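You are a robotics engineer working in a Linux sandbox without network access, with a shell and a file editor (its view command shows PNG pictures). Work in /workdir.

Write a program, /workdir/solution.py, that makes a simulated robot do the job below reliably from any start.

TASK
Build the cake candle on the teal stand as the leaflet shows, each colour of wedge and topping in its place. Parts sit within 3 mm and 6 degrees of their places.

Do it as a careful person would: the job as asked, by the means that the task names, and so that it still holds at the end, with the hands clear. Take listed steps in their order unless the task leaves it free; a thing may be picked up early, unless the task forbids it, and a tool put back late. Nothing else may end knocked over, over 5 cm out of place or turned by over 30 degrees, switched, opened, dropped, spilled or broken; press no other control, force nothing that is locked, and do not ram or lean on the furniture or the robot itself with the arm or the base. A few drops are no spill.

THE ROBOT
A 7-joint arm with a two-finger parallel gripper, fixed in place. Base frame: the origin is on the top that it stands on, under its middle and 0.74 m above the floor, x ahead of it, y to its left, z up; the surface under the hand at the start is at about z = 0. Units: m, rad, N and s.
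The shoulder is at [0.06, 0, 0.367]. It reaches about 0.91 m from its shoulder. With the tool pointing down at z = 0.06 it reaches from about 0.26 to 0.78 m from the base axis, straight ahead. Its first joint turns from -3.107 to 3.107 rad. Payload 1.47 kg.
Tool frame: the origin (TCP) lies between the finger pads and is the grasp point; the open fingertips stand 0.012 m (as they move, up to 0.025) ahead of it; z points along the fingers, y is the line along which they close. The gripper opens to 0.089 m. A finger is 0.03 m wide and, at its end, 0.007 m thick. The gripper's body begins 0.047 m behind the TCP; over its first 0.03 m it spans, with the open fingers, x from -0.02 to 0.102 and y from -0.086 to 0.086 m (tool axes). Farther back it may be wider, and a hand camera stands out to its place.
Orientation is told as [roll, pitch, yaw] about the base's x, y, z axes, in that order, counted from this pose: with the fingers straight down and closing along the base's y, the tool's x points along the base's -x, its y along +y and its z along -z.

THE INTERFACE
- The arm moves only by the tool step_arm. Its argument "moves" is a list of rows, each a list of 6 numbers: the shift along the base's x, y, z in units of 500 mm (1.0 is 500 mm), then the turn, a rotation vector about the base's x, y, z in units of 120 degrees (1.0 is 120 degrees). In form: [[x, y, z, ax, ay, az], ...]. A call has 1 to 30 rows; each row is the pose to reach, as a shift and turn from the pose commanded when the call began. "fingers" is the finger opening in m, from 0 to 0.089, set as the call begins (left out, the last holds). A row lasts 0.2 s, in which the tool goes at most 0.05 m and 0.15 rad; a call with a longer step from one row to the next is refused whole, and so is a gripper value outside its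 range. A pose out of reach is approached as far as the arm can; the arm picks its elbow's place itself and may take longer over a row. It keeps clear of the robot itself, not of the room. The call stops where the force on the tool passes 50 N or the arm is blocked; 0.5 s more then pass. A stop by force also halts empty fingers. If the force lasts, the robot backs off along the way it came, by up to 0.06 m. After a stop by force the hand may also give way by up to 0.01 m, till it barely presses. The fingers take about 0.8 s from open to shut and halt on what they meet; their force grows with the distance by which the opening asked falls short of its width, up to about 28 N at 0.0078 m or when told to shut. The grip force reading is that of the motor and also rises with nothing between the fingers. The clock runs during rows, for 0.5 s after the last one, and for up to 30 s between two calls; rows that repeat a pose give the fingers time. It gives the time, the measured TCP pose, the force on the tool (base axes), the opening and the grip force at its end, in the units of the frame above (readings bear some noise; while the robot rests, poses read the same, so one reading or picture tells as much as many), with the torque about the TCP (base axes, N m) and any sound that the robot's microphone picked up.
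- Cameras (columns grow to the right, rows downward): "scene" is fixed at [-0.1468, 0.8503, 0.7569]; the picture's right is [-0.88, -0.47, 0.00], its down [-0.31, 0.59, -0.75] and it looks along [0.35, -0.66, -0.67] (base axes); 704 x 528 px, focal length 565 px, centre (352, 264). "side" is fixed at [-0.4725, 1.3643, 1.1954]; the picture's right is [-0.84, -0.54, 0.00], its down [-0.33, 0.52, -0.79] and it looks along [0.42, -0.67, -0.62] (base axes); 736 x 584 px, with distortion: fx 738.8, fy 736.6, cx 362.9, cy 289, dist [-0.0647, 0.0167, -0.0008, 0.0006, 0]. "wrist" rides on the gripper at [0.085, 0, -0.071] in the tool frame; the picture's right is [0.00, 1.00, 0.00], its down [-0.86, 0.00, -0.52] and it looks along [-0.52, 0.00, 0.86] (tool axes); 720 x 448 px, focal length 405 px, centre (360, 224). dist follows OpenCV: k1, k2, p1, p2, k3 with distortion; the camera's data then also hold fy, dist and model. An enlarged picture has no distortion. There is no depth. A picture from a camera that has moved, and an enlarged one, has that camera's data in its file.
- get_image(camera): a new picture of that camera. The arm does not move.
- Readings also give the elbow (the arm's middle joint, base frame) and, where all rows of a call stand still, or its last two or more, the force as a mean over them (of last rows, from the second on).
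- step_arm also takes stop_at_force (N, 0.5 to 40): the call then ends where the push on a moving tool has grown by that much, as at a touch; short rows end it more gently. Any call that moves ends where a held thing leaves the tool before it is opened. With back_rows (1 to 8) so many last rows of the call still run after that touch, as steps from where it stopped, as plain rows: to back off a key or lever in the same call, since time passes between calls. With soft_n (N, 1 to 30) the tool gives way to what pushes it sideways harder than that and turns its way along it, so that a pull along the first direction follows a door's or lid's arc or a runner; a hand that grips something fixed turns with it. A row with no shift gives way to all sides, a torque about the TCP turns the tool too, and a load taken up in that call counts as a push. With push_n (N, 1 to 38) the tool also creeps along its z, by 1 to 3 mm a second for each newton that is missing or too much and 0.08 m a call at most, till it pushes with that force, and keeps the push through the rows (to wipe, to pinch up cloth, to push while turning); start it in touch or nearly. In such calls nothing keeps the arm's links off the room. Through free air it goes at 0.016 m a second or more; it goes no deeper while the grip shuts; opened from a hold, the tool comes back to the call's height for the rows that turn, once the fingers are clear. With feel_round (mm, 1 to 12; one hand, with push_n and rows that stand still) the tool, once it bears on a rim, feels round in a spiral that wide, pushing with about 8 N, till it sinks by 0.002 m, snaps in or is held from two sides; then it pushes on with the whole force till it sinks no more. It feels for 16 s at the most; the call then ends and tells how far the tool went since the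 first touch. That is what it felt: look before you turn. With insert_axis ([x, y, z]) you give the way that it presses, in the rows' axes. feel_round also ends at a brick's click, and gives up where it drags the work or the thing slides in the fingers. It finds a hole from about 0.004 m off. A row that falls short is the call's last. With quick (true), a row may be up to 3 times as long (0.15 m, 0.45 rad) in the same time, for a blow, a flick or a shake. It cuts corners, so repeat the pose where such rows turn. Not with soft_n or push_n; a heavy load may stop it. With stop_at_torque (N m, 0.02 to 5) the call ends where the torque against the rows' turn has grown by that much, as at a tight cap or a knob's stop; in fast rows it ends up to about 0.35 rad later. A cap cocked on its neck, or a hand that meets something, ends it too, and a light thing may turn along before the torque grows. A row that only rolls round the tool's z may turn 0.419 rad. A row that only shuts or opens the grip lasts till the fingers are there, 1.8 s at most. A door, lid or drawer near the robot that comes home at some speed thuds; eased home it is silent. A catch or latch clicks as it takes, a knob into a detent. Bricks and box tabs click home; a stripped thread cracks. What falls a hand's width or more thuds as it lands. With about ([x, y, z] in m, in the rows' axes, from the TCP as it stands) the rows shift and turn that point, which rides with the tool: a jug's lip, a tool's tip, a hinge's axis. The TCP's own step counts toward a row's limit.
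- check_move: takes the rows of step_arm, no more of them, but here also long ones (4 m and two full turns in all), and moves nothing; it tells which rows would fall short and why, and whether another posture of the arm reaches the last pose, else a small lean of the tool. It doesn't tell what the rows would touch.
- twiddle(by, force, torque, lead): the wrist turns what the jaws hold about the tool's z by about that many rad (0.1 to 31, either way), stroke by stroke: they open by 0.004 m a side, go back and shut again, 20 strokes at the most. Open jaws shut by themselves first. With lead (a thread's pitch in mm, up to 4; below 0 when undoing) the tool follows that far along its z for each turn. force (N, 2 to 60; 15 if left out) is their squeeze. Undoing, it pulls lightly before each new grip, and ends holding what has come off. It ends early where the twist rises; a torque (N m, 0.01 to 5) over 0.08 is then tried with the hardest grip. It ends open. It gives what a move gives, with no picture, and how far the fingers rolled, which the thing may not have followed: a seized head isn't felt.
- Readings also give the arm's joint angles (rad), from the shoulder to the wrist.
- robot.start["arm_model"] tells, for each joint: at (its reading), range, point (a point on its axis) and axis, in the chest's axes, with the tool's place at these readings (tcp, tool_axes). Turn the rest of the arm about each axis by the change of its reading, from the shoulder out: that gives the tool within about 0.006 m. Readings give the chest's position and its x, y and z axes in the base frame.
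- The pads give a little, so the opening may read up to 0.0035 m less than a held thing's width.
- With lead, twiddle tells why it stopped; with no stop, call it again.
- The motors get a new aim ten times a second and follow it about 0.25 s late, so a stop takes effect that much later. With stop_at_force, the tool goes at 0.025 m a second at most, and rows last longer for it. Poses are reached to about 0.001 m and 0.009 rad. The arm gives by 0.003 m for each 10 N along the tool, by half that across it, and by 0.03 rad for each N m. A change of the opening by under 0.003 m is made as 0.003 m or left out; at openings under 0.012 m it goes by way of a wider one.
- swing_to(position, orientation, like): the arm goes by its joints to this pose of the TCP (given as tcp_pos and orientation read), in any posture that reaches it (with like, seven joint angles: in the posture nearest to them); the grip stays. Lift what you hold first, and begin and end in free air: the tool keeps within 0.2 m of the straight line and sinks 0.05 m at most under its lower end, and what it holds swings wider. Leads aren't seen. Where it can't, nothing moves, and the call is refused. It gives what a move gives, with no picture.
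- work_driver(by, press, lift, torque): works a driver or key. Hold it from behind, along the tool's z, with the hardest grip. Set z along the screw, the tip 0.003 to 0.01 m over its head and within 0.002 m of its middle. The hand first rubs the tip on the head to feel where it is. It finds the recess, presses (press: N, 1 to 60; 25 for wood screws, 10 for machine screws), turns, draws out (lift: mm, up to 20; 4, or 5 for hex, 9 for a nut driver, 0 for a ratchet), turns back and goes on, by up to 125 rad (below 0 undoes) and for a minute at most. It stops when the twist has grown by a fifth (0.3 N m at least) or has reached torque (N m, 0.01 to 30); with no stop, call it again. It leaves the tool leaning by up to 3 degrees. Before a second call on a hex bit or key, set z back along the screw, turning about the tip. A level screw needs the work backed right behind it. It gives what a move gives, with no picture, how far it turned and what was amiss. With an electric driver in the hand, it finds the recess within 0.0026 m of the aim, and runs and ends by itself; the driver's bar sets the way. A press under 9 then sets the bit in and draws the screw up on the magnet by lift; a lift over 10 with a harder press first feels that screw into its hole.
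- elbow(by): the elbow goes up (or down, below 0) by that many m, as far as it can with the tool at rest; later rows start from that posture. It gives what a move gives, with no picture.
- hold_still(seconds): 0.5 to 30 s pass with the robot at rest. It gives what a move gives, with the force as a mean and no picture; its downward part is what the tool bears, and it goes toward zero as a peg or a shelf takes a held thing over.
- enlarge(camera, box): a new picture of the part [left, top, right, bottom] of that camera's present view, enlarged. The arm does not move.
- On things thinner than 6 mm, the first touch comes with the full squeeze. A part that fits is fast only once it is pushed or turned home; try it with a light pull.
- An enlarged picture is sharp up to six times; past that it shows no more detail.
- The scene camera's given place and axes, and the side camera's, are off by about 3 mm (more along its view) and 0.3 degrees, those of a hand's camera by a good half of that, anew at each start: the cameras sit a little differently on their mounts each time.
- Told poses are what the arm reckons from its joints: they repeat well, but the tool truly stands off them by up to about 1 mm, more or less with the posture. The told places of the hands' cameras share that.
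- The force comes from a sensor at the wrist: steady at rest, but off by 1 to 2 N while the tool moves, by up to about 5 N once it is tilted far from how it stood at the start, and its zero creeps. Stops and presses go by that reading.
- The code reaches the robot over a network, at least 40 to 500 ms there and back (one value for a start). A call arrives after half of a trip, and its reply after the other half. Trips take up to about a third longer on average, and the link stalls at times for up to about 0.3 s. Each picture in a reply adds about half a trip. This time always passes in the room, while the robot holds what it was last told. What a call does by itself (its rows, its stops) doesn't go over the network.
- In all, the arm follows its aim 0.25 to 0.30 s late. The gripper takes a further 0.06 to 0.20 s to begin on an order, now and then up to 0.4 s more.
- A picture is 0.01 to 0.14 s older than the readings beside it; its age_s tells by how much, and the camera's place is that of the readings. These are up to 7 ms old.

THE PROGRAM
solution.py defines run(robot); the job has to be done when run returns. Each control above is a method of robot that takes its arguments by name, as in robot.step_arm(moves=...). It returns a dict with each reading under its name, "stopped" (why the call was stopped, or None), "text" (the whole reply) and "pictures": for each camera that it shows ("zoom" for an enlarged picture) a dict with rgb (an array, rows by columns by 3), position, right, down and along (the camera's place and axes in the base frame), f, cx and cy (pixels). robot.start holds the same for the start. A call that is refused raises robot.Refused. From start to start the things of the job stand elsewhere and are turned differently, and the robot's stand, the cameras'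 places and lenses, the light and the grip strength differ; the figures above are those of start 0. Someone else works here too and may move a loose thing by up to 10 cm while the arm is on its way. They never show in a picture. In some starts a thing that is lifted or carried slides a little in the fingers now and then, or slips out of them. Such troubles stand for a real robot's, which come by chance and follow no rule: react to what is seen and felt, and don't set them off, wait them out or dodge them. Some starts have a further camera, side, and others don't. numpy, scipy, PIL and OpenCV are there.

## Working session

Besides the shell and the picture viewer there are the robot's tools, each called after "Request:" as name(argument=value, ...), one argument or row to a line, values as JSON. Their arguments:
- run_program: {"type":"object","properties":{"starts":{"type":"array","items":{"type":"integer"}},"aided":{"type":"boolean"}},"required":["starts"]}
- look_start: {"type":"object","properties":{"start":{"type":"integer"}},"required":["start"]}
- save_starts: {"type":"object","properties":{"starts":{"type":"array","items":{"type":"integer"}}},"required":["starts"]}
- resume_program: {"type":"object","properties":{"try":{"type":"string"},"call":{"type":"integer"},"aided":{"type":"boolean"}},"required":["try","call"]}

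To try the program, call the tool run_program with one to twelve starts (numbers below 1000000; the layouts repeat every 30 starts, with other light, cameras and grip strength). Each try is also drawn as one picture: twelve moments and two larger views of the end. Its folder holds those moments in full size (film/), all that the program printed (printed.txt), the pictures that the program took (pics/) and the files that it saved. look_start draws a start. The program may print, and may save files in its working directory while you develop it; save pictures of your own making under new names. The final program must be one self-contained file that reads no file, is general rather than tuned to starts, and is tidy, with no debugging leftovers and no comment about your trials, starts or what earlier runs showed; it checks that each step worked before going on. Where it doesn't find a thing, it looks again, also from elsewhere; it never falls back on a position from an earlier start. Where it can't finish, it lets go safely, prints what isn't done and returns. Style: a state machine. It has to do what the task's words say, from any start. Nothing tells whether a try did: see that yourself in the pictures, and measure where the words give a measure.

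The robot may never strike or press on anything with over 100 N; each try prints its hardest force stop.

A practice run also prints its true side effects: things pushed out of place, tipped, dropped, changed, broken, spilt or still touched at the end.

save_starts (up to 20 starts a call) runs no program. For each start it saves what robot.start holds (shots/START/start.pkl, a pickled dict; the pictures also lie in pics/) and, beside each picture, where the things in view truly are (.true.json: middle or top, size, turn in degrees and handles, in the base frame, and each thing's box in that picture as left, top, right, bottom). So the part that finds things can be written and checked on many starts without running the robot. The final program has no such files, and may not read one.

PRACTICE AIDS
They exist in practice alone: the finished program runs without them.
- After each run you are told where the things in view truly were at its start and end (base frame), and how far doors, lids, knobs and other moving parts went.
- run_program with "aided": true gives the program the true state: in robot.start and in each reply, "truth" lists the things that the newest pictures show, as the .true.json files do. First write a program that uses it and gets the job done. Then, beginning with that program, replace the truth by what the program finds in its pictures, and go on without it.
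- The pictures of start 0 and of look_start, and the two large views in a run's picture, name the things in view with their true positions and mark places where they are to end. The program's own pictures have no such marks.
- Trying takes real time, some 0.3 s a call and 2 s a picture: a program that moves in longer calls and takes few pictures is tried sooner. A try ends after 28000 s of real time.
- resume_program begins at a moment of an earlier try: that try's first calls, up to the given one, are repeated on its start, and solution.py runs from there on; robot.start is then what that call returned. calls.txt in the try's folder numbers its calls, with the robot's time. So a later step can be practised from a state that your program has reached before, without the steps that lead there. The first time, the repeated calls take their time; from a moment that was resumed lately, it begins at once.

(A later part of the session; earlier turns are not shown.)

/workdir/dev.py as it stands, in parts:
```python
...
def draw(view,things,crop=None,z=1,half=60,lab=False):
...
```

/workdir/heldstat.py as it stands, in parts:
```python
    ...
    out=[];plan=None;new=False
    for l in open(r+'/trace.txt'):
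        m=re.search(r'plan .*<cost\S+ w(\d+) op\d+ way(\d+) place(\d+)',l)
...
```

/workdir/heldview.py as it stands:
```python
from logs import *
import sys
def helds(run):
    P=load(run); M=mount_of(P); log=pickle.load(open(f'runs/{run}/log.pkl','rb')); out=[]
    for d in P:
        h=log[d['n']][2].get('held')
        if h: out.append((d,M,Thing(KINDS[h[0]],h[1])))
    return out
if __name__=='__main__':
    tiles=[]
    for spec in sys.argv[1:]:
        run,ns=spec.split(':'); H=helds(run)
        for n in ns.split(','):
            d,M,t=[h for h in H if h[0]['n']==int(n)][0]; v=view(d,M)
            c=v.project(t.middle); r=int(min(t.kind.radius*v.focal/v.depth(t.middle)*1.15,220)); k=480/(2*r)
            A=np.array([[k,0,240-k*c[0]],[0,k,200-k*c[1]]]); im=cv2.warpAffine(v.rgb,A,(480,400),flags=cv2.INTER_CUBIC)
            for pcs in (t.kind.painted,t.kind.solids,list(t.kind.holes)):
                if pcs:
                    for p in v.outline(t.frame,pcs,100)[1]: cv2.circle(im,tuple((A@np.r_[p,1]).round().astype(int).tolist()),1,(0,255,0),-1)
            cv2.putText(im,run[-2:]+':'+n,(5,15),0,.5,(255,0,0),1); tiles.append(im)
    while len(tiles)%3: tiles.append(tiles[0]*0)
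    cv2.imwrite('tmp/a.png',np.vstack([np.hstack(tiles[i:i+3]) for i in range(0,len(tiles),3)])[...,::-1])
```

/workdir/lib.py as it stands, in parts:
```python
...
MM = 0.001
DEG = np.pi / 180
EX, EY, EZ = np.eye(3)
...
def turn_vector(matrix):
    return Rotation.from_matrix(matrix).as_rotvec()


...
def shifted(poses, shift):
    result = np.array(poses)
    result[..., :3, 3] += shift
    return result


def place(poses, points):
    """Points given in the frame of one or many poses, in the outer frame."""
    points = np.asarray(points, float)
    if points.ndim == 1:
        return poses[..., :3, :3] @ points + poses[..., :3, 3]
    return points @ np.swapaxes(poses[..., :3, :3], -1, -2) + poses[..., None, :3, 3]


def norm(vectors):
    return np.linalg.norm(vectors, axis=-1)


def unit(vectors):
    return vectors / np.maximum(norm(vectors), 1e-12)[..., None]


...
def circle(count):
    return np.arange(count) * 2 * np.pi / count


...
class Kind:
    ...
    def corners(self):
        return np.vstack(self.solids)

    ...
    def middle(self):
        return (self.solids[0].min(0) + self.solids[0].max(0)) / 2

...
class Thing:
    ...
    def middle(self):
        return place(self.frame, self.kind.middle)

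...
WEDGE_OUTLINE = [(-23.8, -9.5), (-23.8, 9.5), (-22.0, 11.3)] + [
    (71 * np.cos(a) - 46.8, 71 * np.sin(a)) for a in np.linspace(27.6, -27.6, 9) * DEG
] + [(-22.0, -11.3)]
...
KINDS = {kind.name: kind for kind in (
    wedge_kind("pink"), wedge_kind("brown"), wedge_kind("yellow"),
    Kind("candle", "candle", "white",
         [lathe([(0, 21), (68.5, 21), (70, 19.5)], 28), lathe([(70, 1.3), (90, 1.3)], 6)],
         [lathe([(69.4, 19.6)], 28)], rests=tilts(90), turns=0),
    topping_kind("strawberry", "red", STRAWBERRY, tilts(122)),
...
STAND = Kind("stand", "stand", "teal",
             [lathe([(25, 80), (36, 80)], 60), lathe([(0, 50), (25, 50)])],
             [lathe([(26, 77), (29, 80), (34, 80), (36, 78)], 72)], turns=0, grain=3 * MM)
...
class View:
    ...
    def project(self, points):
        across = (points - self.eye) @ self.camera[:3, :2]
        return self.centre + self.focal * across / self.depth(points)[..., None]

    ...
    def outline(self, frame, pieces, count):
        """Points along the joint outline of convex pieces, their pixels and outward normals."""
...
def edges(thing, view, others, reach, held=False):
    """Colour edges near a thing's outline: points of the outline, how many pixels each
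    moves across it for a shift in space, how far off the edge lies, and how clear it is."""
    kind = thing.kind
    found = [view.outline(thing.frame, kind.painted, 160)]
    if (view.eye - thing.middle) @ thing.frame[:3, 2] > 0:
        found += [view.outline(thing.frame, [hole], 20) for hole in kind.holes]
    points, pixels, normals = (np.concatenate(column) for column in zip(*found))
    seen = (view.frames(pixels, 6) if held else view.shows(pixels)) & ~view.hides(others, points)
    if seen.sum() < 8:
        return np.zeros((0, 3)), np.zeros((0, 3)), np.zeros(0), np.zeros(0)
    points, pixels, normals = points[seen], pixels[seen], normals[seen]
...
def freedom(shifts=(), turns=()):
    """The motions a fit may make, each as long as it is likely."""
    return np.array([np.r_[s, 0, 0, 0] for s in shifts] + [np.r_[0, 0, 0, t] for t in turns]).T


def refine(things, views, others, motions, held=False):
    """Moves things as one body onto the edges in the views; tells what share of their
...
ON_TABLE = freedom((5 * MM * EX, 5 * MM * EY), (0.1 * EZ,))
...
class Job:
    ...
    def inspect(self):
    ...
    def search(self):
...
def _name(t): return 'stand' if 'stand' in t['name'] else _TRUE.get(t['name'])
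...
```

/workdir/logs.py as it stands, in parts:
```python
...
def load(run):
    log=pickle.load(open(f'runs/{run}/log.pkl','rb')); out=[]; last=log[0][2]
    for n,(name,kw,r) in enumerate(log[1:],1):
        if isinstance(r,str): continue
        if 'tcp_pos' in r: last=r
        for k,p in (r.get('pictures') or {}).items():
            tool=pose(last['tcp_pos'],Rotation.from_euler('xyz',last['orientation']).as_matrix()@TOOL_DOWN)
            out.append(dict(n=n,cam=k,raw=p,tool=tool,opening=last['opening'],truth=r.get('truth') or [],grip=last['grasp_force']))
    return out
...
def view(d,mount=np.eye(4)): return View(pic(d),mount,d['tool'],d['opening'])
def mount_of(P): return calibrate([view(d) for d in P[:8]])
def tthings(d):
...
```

View /workdir/tmp/a.png

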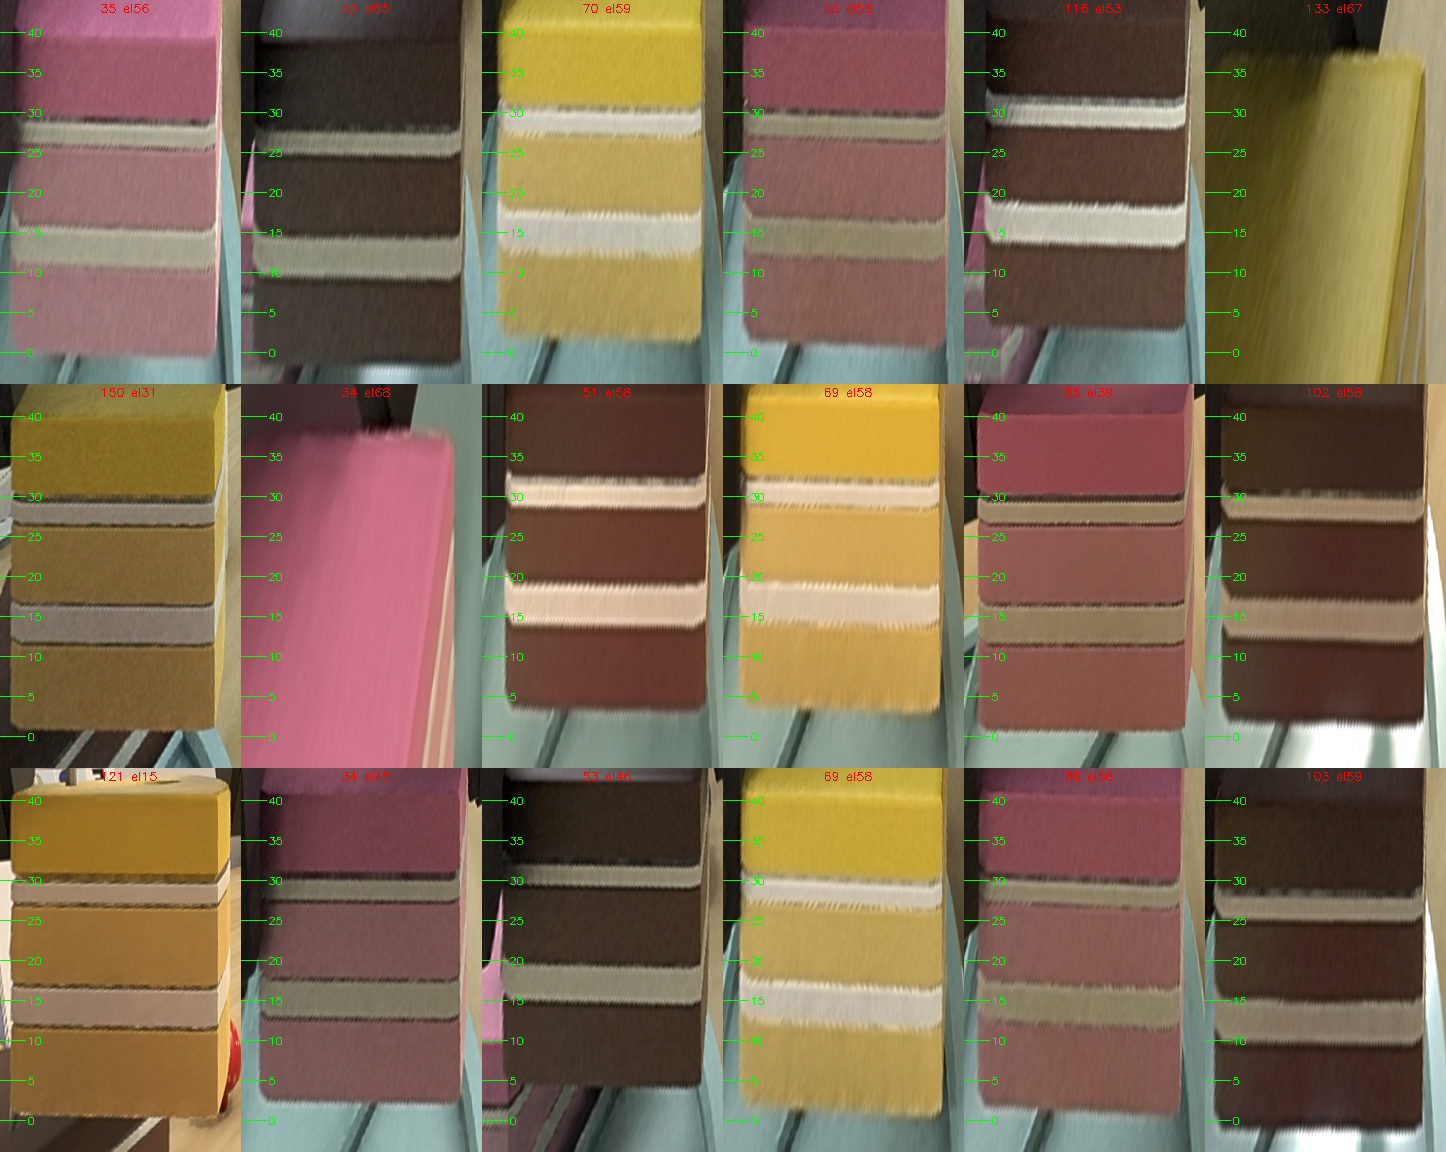

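```bash
cd /workdir; cat > heldfit.py <<'E'
from heldview import *
import lib,re,glob
def ring(z):
    o=np.array(WEDGE_OUTLINE); out=[]
    for a,b in zip(o,np.roll(o,-1,0)):
        n=max(int(norm(b-a)/3),1); t=unit(np.r_[b-a,0]); nn=np.array([-t[1],t[0],0])
        if nn[:2]@(a+b)<0: nn=-nn
        for s in (np.arange(n)+.5)/n: out.append(np.r_[np.r_[a+(b-a)*s,z]*MM,t,nn])
    return np.array(out)
LINES=np.vstack([ring(z) for z in (0,10.8,15.8,25.8,29.3)])
def feats(thing,view):
    k=thing.kind
    found=[view.outline(thing.frame,k.painted,160)]
    if (view.eye-thing.middle)@thing.frame[:3,2]>0: found+=[view.outline(thing.frame,[h],20) for h in k.holes]
    if k.family=='wedge':
        R=thing.frame[:3,:3]; p=place(thing.frame,LINES[:,:3]); t=LINES[:,3:6]@R.T; n=LINES[:,6:]@R.T
        ok=np.sum(unit(view.eye-p)*n,1)>.25; p,t=p[ok],t[ok]; u=view.project(p); d=unit(view.project(p+t*MM)-u)
        found.append((p,u,d[:,::-1]*(1,-1)))
    if k.family=='candle': found.append(view.outline(thing.frame,k.solids[:1],120))
    return [np.concatenate(c) for c in zip(*found)]
import inspect
src=inspect.getsource(lib.edges); a=src.index('    kind = thing.kind'); b=src.index('    seen =')
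lib.feats=feats; exec(src[:a]+'    points,pixels,normals=feats(thing,view)\n'+src[b:],lib.__dict__)
def fit(t,v,sx=1.,sg=1.,sp=3.,sy=.3):
    x,y,z=v.tool[:3,:3].T; h=unit(np.cross(y,EZ)); g=np.cross(h,y)
    th=Thing(t.kind,t.frame.copy())
    mot=freedom((sx*MM*h,sg*MM*g,sy*MM*y),(sp*DEG*y,.5*DEG*g))
    best=None
    for d in (0,-2,2):
        th=Thing(t.kind,shifted(t.frame,d*MM*h))
        q=refine([th],[v],v.fingers,mot,True)
        if best is None or q>best[0]+.02: best=(q,th)
    return best[::-1]
def centre(t): return place(t.frame,(t.kind.corners.min(0)+t.kind.corners.max(0))/2)
if __name__=='__main__':
  try: DATA=pickle.load(open('tmp/held.pkl','rb'))
  except Exception:
    DATA=[]
    for r in sorted(glob.glob('runs/010*')):
        run=r[5:]; tr=open(r+'/trace.txt').read().split('\n'); last=-99
        for d,M,t in helds(run):
            c=[l for l in tr if l.split()[:1]==[str(d['n'])] and ' cake ' in l]
            first=d['n']>last+8; last=d['n']
            if not c or not first: continue
            se=np.array(eval(re.search(r'ERR (\[.*?\])',c[0])[1])) if 'ERR' in c[0] else None
            T=[x for x in d['truth'] if _name(x)==t.kind.name]
            if not T or se is None: continue
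            tt=min(T,key=lambda x:norm(x['centre']-t.middle))
            DATA.append((run,d,M,t.kind.name,t.frame,se,tt))
    pickle.dump(DATA,open('tmp/held.pkl','wb'))
  rows=[]
  for run,d,M,name,f,se,tt in DATA:
    t=Thing(KINDS[name],f)
    if len(sys.argv)>1 and not re.search(sys.argv[1],name): continue
    v=view(d,M); th,q=fit(t,v,*map(float,sys.argv[2:])); y=v.tool[:3,1]; h=unit(np.cross(y,EZ)); A=np.array([h,y,EZ])
    e0=A@(centre(t)-tt['centre'])/MM; e1=A@(centre(th)-tt['centre'])/MM; s=A@se
    p=turn_vector(th.frame[:3,:3]@f[:3,:3].T)@y/DEG
    rows.append(np.r_[e0,e1,s,abs(p)-tt['tilt']])
    print(run[-2:],'%3d %-6s lean%3.0f q%.2f'%(d['n'],name[:6],np.arcsin(v.tool[2,0])/DEG,q),'pred %5.1f %5.1f %5.1f | fit %5.1f %5.1f %5.1f | stand %5.1f %5.1f %5.1f'%tuple(rows[-1][:9]),'| pitch %5.1f/%d'%(p,tt['tilt']))
  R=np.array(rows); print('mean',R.mean(0).round(2),'\nstd',R.std(0).round(2),'\nland pred',(R[:,:2]-R[:,6:8]).mean(0).round(2),(R[:,:2]-R[:,6:8]).std(0).round(2),'fit',(R[:,3:5]-R[:,6:8]).mean(0).round(2),(R[:,3:5]-R[:,6:8]).std(0).round(2))
E
time python3 heldfit.py wedge
```

```text
Traceback (most recent call last):
  File "/workdir/heldfit.py", line 36, in <module>
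    try: DATA=pickle.load(open('tmp/held.pkl','rb'))
                          ~~~~^^^^^^^^^^^^^^^^^^^^^
FileNotFoundError: [Errno 2] No such file or directory: 'tmp/held.pkl'

During handling of the above exception, another exception occurred:

Traceback (most recent call last):
  File "/workdir/heldfit.py", line 46, in <module>
    T=[x for x in d['truth'] if _name(x)==t.kind.name]
                                ^^^^^
NameError: name '_name' is not defined

real	0m2.268s
user	0m3.403s
sys	0m0.284s
```

```bash
cd /workdir; sed -i 's/^import lib,re,glob/import lib,re,glob\nfrom lib import _name/' heldfit.py; time python3 heldfit.py wedge
```

```text
62  35 pink w lean  0 q0.66 pred  -0.8  -1.0  -0.1 | fit  -0.3  -0.5  -0.7 | stand   0.5   0.5   0.5 | pitch  -0.4/0
62  53 brown  lean  1 q0.67 pred  -0.1  -0.3   0.3 | fit  -0.2  -0.6  -0.7 | stand  -0.7   0.2   0.1 | pitch   0.5/0
62  70 yellow lean -0 q0.72 pred  -0.9  -0.4  -0.4 | fit  -0.0  -0.3  -0.4 | stand  -0.6  -0.2  -0.3 | pitch  -1.0/1
62  98 pink w lean  0 q0.65 pred  -0.0   0.8  -0.7 | fit   0.1   0.1  -0.9 | stand  -0.4  -0.0  -0.7 | pitch  -0.2/0
62 116 brown  lean -0 q0.57 pred  -1.3  -0.8   0.1 | fit   0.3  -0.2  -0.1 | stand   0.1  -0.2   0.1 | pitch  -0.2/0
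62 150 yellow lean-32 q0.61 pred  -1.3   0.9   0.2 | fit   0.3   0.1  -0.0 | stand  -0.9  -0.6  -0.3 | pitch  -0.1/0
64  44 pink w lean-20 q0.65 pred   1.3   0.2  -0.1 | fit   1.6  -0.9   0.6 | stand   3.2  -0.2   0.5 | pitch  -0.4/0
64  61 brown  lean -0 q0.52 pred   0.6  -0.8  -0.4 | fit  -0.4  -0.9  -0.2 | stand  -1.1  -2.8   0.3 | pitch  -0.1/0
64  79 yellow lean -0 q0.59 pred   0.4  -0.5   0.0 | fit   1.5  -1.4  -0.6 | stand   2.5  -0.3   0.9 | pitch  -0.2/0
64  98 pink w lean  0 q0.61 pred  -0.9   0.7   0.2 | fit   0.5   0.5   0.2 | stand  -1.5   2.1   0.2 | pitch  -0.2/0
64 114 brown  lean  0 q0.56 pred   0.7   0.5  -0.3 | fit   1.3   0.0  -0.4 | stand   1.1   2.2   0.5 | pitch  -0.3/0
64 131 yellow lean 32 q0.75 pred   1.0   0.2  -0.0 | fit   0.3  -0.2  -0.0 | stand   2.4  -0.0   0.3 | pitch  -1.1/0
68  39 pink w lean -0 q0.67 pred   0.2   0.4  -0.5 | fit   0.0  -0.4  -0.5 | stand  -0.0  -0.6   0.5 | pitch  -0.5/0
68  58 brown  lean-10 q0.70 pred   0.7  -0.4   0.3 | fit   1.3  -0.2   0.4 | stand   1.4  -0.3   0.5 | pitch  -0.3/0
68  74 yellow lean-10 q0.69 pred   1.3  -0.4   0.5 | fit   1.3  -0.5   0.6 | stand   1.1  -0.5   0.1 | pitch  -0.2/0
68  92 pink w lean -0 q0.71 pred  -0.3  -0.1   1.0 | fit   0.6  -0.1   0.0 | stand   0.2  -0.8   0.0 | pitch  -3.1/3
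68 117 brown  lean  0 q0.60 pred  -0.0  -0.5   0.1 | fit  -0.0  -0.3  -0.1 | stand  -0.6  -0.6  -0.9 | pitch  -0.0/0
68 134 yellow lean-32 q0.63 pred   0.9  -0.7   2.8 | fit   1.6  -0.7   0.6 | stand   1.8  -0.6  -0.3 | pitch  -1.0/1
69  50 pink w lean -0 q0.59 pred   1.6   0.7   2.7 | fit   1.2   0.8   0.5 | stand   1.2  -0.4   0.4 | pitch  -5.6/6
69  80 brown  lean  0 q0.52 pred   0.4   0.2  -1.0 | fit   0.0   0.7   0.4 | stand   0.8   1.4   0.8 | pitch  -0.3/0
69  97 yellow lean -0 q0.63 pred  -2.0  -0.2   1.6 | fit  -1.3   0.0   1.2 | stand  -0.4  -0.6   0.6 | pitch  -4.2/4
69 113 pink w lean -1 q0.64 pred  -0.1   0.1  -0.0 | fit   0.3  -0.1   1.3 | stand   0.4  -0.3   0.9 | pitch  -0.2/0
69 130 brown  lean-10 q0.65 pred   0.2   0.0  -0.2 | fit  -0.3  -0.5   0.6 | stand  -0.4  -0.5   0.7 | pitch   0.0/0
69 146 yellow lean-32 q0.69 pred  -1.7   0.3  -0.0 | fit  -1.0   0.9   1.6 | stand  -0.2   0.4   0.5 | pitch  -0.2/0
71  35 pink w lean-20 q0.65 pred   0.7  -0.6  -0.1 | fit   1.0   0.7   0.1 | stand   0.8   1.0   0.4 | pitch  -0.1/0
71  54 brown  lean 32 q0.54 pred  -0.1  -0.8  -0.3 | fit  -0.6  -0.1   0.1 | stand   0.2   0.5   0.3 | pitch  -0.4/0
71  70 yellow lean -0 q0.55 pred  -0.1   0.0   0.3 | fit   0.4   0.2   0.8 | stand   1.5  -1.0   0.0 | pitch   0.1/0
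71  86 pink w lean -0 q0.61 pred   0.1   0.2  -0.5 | fit   1.5   0.2  -0.1 | stand  -0.1  -1.7   0.0 | pitch   0.0/0
71 103 brown  lean-32 q0.23 pred   2.2  -0.2   3.6 | fit  -0.5   0.0   2.6 | stand   2.0   1.0   0.0 | pitch   0.2/4
72  34 pink w lean 20 q0.73 pred  -0.4  -1.0   0.4 | fit   0.2  -0.8   0.9 | stand  -0.6   0.4   0.0 | pitch   1.3/0
72  51 brown  lean  0 q0.58 pred  -0.4  -0.1  -0.4 | fit   0.6  -1.1  -0.1 | stand  -0.2  -0.5   0.4 | pitch   0.0/0
72  69 yellow lean  0 q0.67 pred  -1.8  -0.0   0.0 | fit   0.1   0.3   0.2 | stand  -0.9   0.4   0.6 | pitch  -0.3/0
72  85 pink w lean-20 q0.73 pred   0.3   0.2   0.2 | fit   0.4   0.3   0.7 | stand   0.2   1.1   0.3 | pitch  -0.2/0
72 102 brown  lean -0 q0.56 pred   0.4   0.3  -0.2 | fit   1.2   0.3  -0.4 | stand   0.7   1.1  -0.2 | pitch  -0.1/0
72 121 yellow lean-45 q0.70 pred   1.4  -0.6   0.2 | fit  -0.1  -0.9   1.4 | stand   0.1   0.1   0.6 | pitch   0.1/0
73  34 pink w lean-10 q0.60 pred  -1.4   0.1   0.3 | fit   0.8   0.3  -0.3 | stand   0.2   0.9   0.1 | pitch  -0.5/0
73  53 brown  lean-10 q0.73 pred  -0.5   0.3  -0.3 | fit   2.5   0.7   0.0 | stand   0.8   1.5   0.3 | pitch  -0.4/0
73  69 yellow lean  0 q0.64 pred  -0.9   0.1  -0.1 | fit  -0.1  -0.1  -0.4 | stand  -1.5   1.2   0.6 | pitch  -0.5/0
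73  86 pink w lean -0 q0.61 pred  -0.5   0.5   0.4 | fit   0.3   0.9   0.3 | stand  -0.3   1.3   0.8 | pitch  -0.1/0
73 103 brown  lean  0 q0.55 pred   1.8   0.4   0.1 | fit   1.4   1.0   0.3 | stand   0.2   0.6   1.1 | pitch  -0.2/0
73 120 yellow lean 32 q0.76 pred  -1.5  -0.4   0.4 | fit  -1.2  -0.6   0.7 | stand  -1.2   1.1   0.3 | pitch  -0.1/0
75  34 pink w lean-10 q0.68 pred   1.0   0.3  -0.5 | fit   1.0   0.5   0.2 | stand   0.6   0.4   0.4 | pitch   0.0/0
75  50 brown  lean  0 q0.65 pred  -0.3  -0.3   0.1 | fit   1.2  -0.6   0.6 | stand   0.7  -1.1   0.5 | pitch   0.6/0
75  66 yellow lean -1 q0.60 pred   0.6   0.3   0.2 | fit   0.8  -0.4   0.3 | stand   0.3  -0.6   0.8 | pitch   0.2/0
75  82 pink w lean  0 q0.65 pred   1.3   0.3   2.3 | fit   2.0   0.3   0.9 | stand   1.4  -0.0   0.8 | pitch   3.7/4
75 111 brown  lean 10 q0.57 pred   1.0   0.1   0.3 | fit   1.4  -0.4   0.6 | stand   0.5  -0.7   0.7 | pitch  -0.0/0
75 158 yellow lean-32 q0.67 pred  -0.7  -0.4   1.1 | fit   0.7  -0.1   1.1 | stand   0.8  -0.5   0.6 | pitch  -0.0/0
mean [ 0.05 -0.06  0.29  0.5  -0.09  0.3   0.34  0.08  0.33  0.14] 
std [1.   0.48 0.91 0.83 0.56 0.67 1.03 0.94 0.41 0.64] 
land pred [-0.3  -0.13] [0.89 0.95] fit [ 0.16 -0.17] [0.92 0.84]
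real	0m9.180s
user	0m10.242s
sys	0m0.527s
```

```bash
cd /workdir; grep -E "cake|seated|survey|refind" runs/010_start64/trace.txt | head -26 | cut -c1-150; cat > ov.py <<'E'
from logs import *
import sys
tiles=[]
for spec in sys.argv[1:]:
    run,ns=spec.split(':'); P=load(run); M=mount_of(P); print(run,(M[:3,3]/MM).round(2),(turn_vector(M[:3,:3])/DEG).round(2))
    for n in ns.split(','):
        d=[d for d in P if d['n']==int(n)][0]; v=view(d,M); im=draw(v,[t for t in tthings(d) if t.tilt<3]+v.fingers); cv2.putText(im,run[-2:]+':'+n,(5,15),0,.5,(0,0,255),1); tiles.append(im)
if len(tiles)%2: tiles.append(tiles[0]*0)
cv2.imwrite('tmp/a.png',np.vstack([np.hstack(tiles[i:i+2]) for i in range(0,len(tiles),2)]))
E
rm tmp/a.png; python3 ov.py 010_start64:44,61,98,114
```

```text
  10 p4       5s survey [0.27, 0.27, 0.49] <stand [458, 77, 18] t0 y1 ERR [-1.6, -0.8, 0.0] t0 dy136.5> <leaflet [660, -155, 132] t0 y-138>
  12 p5       8s survey [0.15, 0.52, 0.49] <stand [458, 77, 18] t0 y1> <leaflet [659, -155, 133] t0 y-138>
  15 p6      10s survey [0.45, -0.4, 0.49] <stand [458, 77, 18] t0 y1> <leaflet [660, -155, 132] t0 y-138>
  19 p7      13s survey [0.72, 0.36, 0.52] <stand [458, 77, 18] t0 y1> <leaflet [660, -155, 132] t0 y-138>
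  21 p8      16s survey [0.33, 0.33, 0.49] <stand [458, 77, 18] t0 y1> <leaflet [660, -155, 132] t0 y-138>
  25 p9      19s survey [0.33, -0.39, 0.49] <stand [458, 77, 18] t0 y1> <leaflet [659, -153, 132] t0 y-139>
  29 p10     31s refind 0.94 [0.0, 1.5, 0.0]
  29 p10     31s cake 0.96 [-0.77, -0.09, -0.28] <stand [458, 79, 18] t0 y1 ERR [-2.3, 0.6, -0.3] t0 dy136.5>
  44 p13     33s cake 0.81 [-0.62, 0.42, 0.53] <stand [457, 79, 19] t0 y-135 ERR [-3.0, 1.0, 0.5] t0 dy0.2>
  50 p14     34s cake 0.68 [-0.17, -0.21, 0.56] <stand [457, 79, 19] t0 y-135 ERR [-3.1, 0.8, 0.6] t0 dy0.2>
  50 p14     34s seated 0.76 <pink wedge [425, 113, 54] t0 y135 ERR [-1.1, 0.6, 0.0] t0 dy-0.5>
  61 p16     35s cake 0.48 [0.17, -0.47, 0.28] <stand [457, 78, 18] t0 y-135 ERR [-3.0, 0.3, 0.3] t0 dy0.2>
  67 p17     35s cake 0.51 [-0.15, -0.03, 0.4] <stand [457, 78, 18] t0 y-135 ERR [-3.1, 0.3, 0.4] t0 dy0.2>
  67 p17     35s seated 0.78 <brown wedge [412, 67, 54] t0 y-165 ERR [-1.6, 0.3, -0.2] t0 dy-0.2>
  79 p19     37s cake 0.59 [0.81, 0.63, 0.87] <stand [458, 79, 19] t0 y-135 ERR [-2.3, 0.9, 0.9] t0 dy0.2>
  85 p20     37s cake 0.70 [0.06, -0.16, 0.83] <stand [458, 79, 19] t0 y-135 ERR [-2.2, 0.8, 0.8] t0 dy0.2>
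  85 p20     37s seated 0.67 <yellow wedge [446, 34, 54] t0 y-105 ERR [-0.8, 1.1, 0.4] t0 dy-1.0>
  98 p23     39s cake 0.69 [-0.26, -0.37, 0.2] <stand [457, 78, 18] t0 y-135 ERR [-2.5, 0.4, 0.2] t0 dy0.2>
 104 p24     39s cake 0.68 [-0.14, 0.0, 0.3] <stand [457, 78, 18] t0 y-135 ERR [-2.6, 0.4, 0.3] t0 dy0.2>
 104 p24     39s seated 0.79 <pink wedge [491, 46, 54] t0 y-45 ERR [-0.6, 0.0, -0.3] t0 dy0.1>
 114 p26     41s cake 0.71 [0.21, 0.15, 0.51] <stand [458, 79, 19] t0 y-135 ERR [-2.4, 0.5, 0.5] t0 dy0.2>
 120 p27     41s cake 0.68 [-0.12, -0.14, 0.53] <stand [457, 78, 19] t0 y-135 ERR [-2.5, 0.4, 0.5] t0 dy0.2>
 120 p27     41s seated 0.76 <brown wedge [504, 90, 54] t0 y15 ERR [-1.3, 0.5, 0.0] t0 dy-0.2>
 131 p29     43s cake 0.65 [0.29, 0.17, 0.26] <stand [458, 79, 18] t0 y-135 ERR [-2.3, 0.6, 0.3] t0 dy0.2>
 137 p30     43s cake 0.70 [0.16, 0.3, 0.37] <stand [458, 79, 18] t0 y-135 ERR [-2.1, 0.9, 0.4] t0 dy0.2>
 137 p30     43s seated 0.83 <yellow wedge [471, 125, 54] t0 y75 ERR [-0.3, 0.8, -0.2] t0 dy0.2>
010_start64 [ 0.21 -2.02 -0.35] [ 0.03 -0.02 -0.04]
```

View /workdir/tmp/a.png

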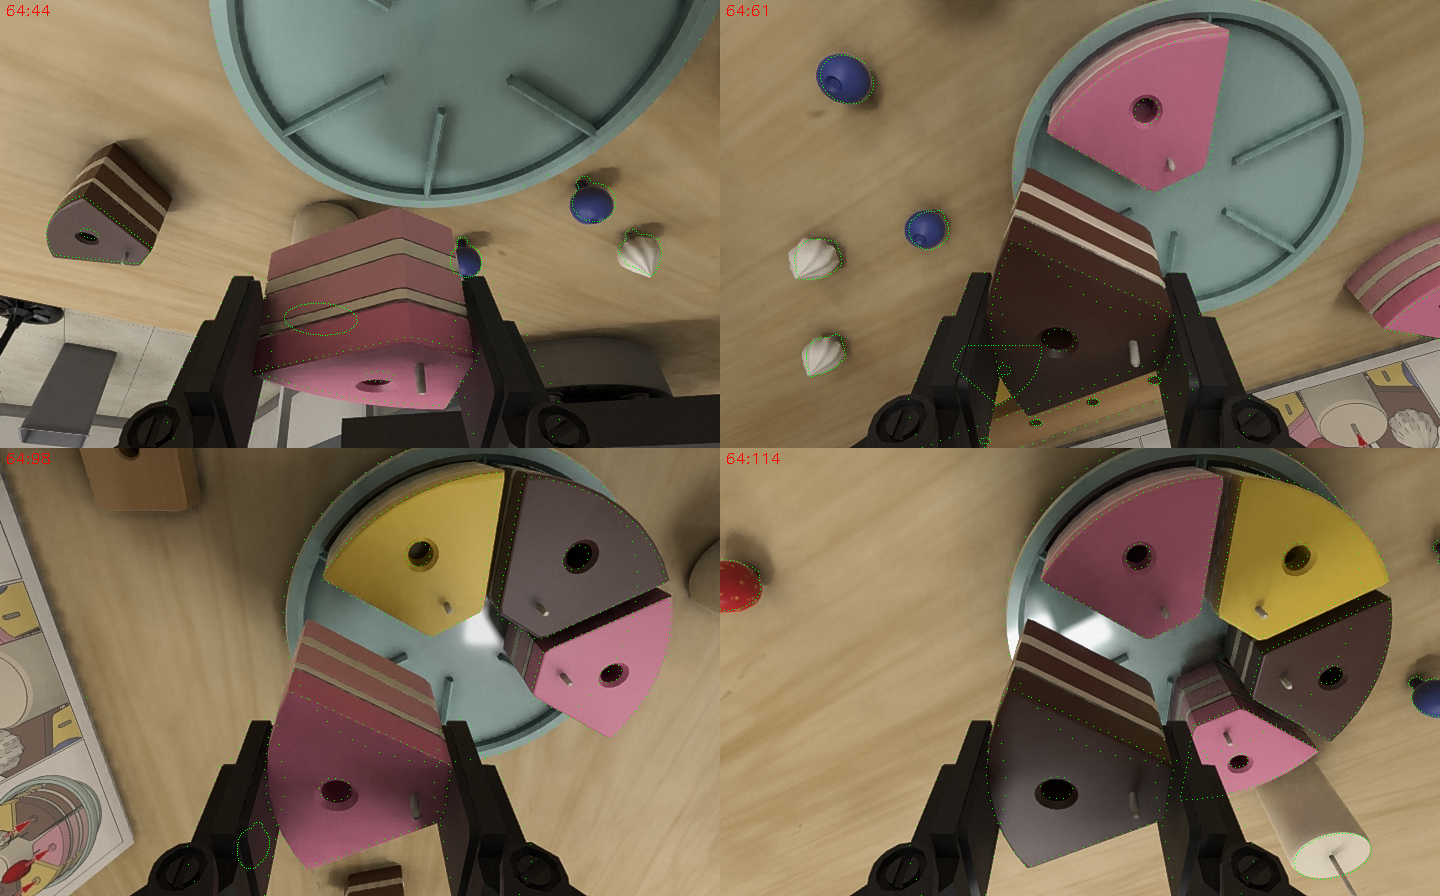

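```bash
cd /workdir; cat > rim.py <<'E'
from logs import *
import sys
rows=[]
for spec in sys.argv[1:]:
    run,ns=spec.split(':'); P=load(run); M=mount_of(P)
    st=[t for d in P for t in tthings(d) if t.kind is STAND][-1]
    for n in ns.split(','):
        d=[d for d in P if d['n']==int(n)][0]; v=view(d,M)
        a=circle(1400); rs=np.arange(86,66,-.125)*MM
        pts=st.middle*(1,1,0)+rs[:,None,None]*np.stack([np.cos(a),np.sin(a),0*a],-1)+.036*EZ
        im=cv2.remap(v.rgb,v.project(pts).astype(np.float32),None,cv2.INTER_CUBIC)
        for r in (70,75,80,85):
            for x in range(0,1400,14): im[int((86-r)*8),x:x+3]=(255,0,0)
        cv2.putText(im,'%s eye %s'%(n,((v.eye-st.middle)/MM).round()),(5,12),0,.45,(255,0,0)); rows.append(im)
cv2.imwrite('tmp/a.png',np.vstack(rows)[...,::-1])
E
rm tmp/a.png; python3 rim.py 010_start64:29,44,61,79,98 010_start72:$(grep -m1 refind runs/010_start72/trace.txt | awk '{print $1}')
```

```text
(no output)
```

View /workdir/tmp/a.png

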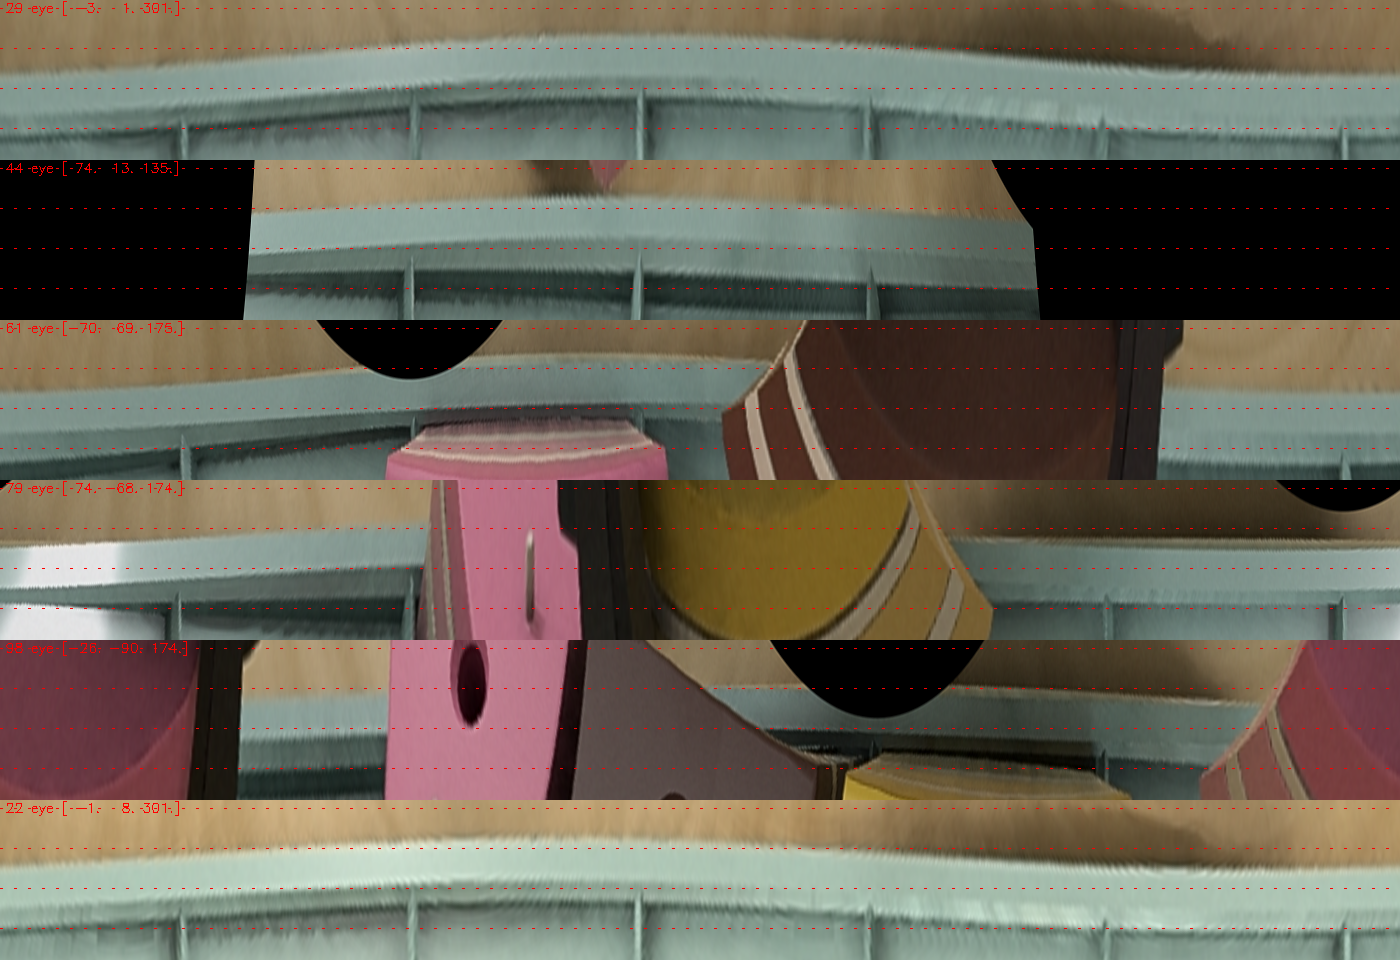

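```bash
cd /workdir; cat > diffstat.py <<'E'
from logs import *
import glob
for r in sorted(glob.glob('runs/010*')):
    run=r[5:]; P=load(run); M=mount_of(P); log=pickle.load(open(r+'/log.pkl','rb')); R=[]
    for d in P:
        if d['cam']!='wrist': continue
        T=[t for t in tthings(d)]; st=[t for t in T if t.kind is STAND]
        if not st or norm(d['tool'][:2,3]-st[0].middle[:2])>.15: continue
        st=st[0]; W=[t for t in T if t.kind.family=='wedge' and abs(t.frame[2,3]-.03)<.002 and t.tilt<2]
        if not W: continue
        v=view(d,M); oth=[t for t in T if t is not st]
        s=Thing(STAND,st.frame.copy()); n=len(edges(s,v,oth,2)[0])
        if n<50: continue
        for _ in range(2): q=refine([s],[v],oth,freedom((5*MM*EX,5*MM*EY)))
        es=(s.middle-st.middle)/MM; ew=[]
        for w in W:
            c=Thing(w.kind,shifted(w.frame,es*MM*.5)); o=[t for t in T if t is not w]
            if len(edges(c,v,o,2)[0])<110: continue
            for _ in range(2): refine([c],[v],o,ON_TABLE)
            ew.append((c.middle-w.middle)/MM)
        if ew:
            h=unit((v.eye-st.middle)*(1,1,0)); dd=np.mean(ew,0)-es
            R.append(np.r_[es[:2],np.mean(ew,0)[:2],dd@h,dd@np.cross(EZ,h),len(ew),n])
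    R=np.array(R); print(run,len(R),'stand',R[:,:2].mean(0).round(1),R[:,:2].std(0).round(1),'wedge',R[:,2:4].mean(0).round(1),R[:,2:4].std(0).round(1),'diff',(R[:,2:4]-R[:,:2]).mean(0).round(1),(R[:,2:4]-R[:,:2]).std(0).round(1),'cam',R[:,4:6].mean(0).round(1),R[:,4:6].std(0).round(1))
E
python3 diffstat.py
```

```text
010_start62 19 stand [ 0.2 -0.3] [0.3 0.3] wedge [-0.2 -0.3] [0.3 0.3] diff [-0.4  0. ] [0.3 0.3] cam [ 0.3 -0.2] [0.3 0.3]
010_start64 19 stand [-1.6  0.4] [0.4 0.5] wedge [-1.2  0.7] [0.3 0.5] diff [0.4 0.2] [0.4 0.3] cam [ 0.4 -0.2] [0.4 0.4]
010_start68 20 stand [-0.3  0.5] [0.4 0.5] wedge [-0.3  0.7] [0.3 0.3] diff [0.  0.2] [0.2 0.3] cam [ 0.2 -0. ] [0.2 0.2]
010_start69 16 stand [ 0.6 -0.1] [0.5 0.5] wedge [ 0.8 -0.1] [0.6 0.6] diff [0.2 0. ] [0.5 0.6] cam [-0.2 -0.1] [0.6 0.4]
010_start71 6 stand [-0.6 -0.3] [0.2 0.4] wedge [-0.3 -0.3] [0.3 0.5] diff [0.3 0. ] [0.2 0.1] cam [-0.  -0.1] [0.3 0.1]
010_start72 19 stand [-0.9  0.3] [0.8 0.7] wedge [-0.6  0.2] [0.5 0.7] diff [ 0.4 -0.1] [0.5 0.3] cam [ 0.1 -0.2] [0.5 0.4]
010_start73 22 stand [-0.6 -0.3] [0.9 1. ] wedge [-1.1 -0.2] [0.6 0.6] diff [-0.5  0. ] [0.4 0.6] cam [0.5 0. ] [0.4 0.6]
010_start75 21 stand [0.2 0.5] [0.5 0.7] wedge [-0.2  0.6] [0.5 0.6] diff [-0.4  0.1] [0.3 0.3] cam [ 0.  -0.2] [0.4 0.4]
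```

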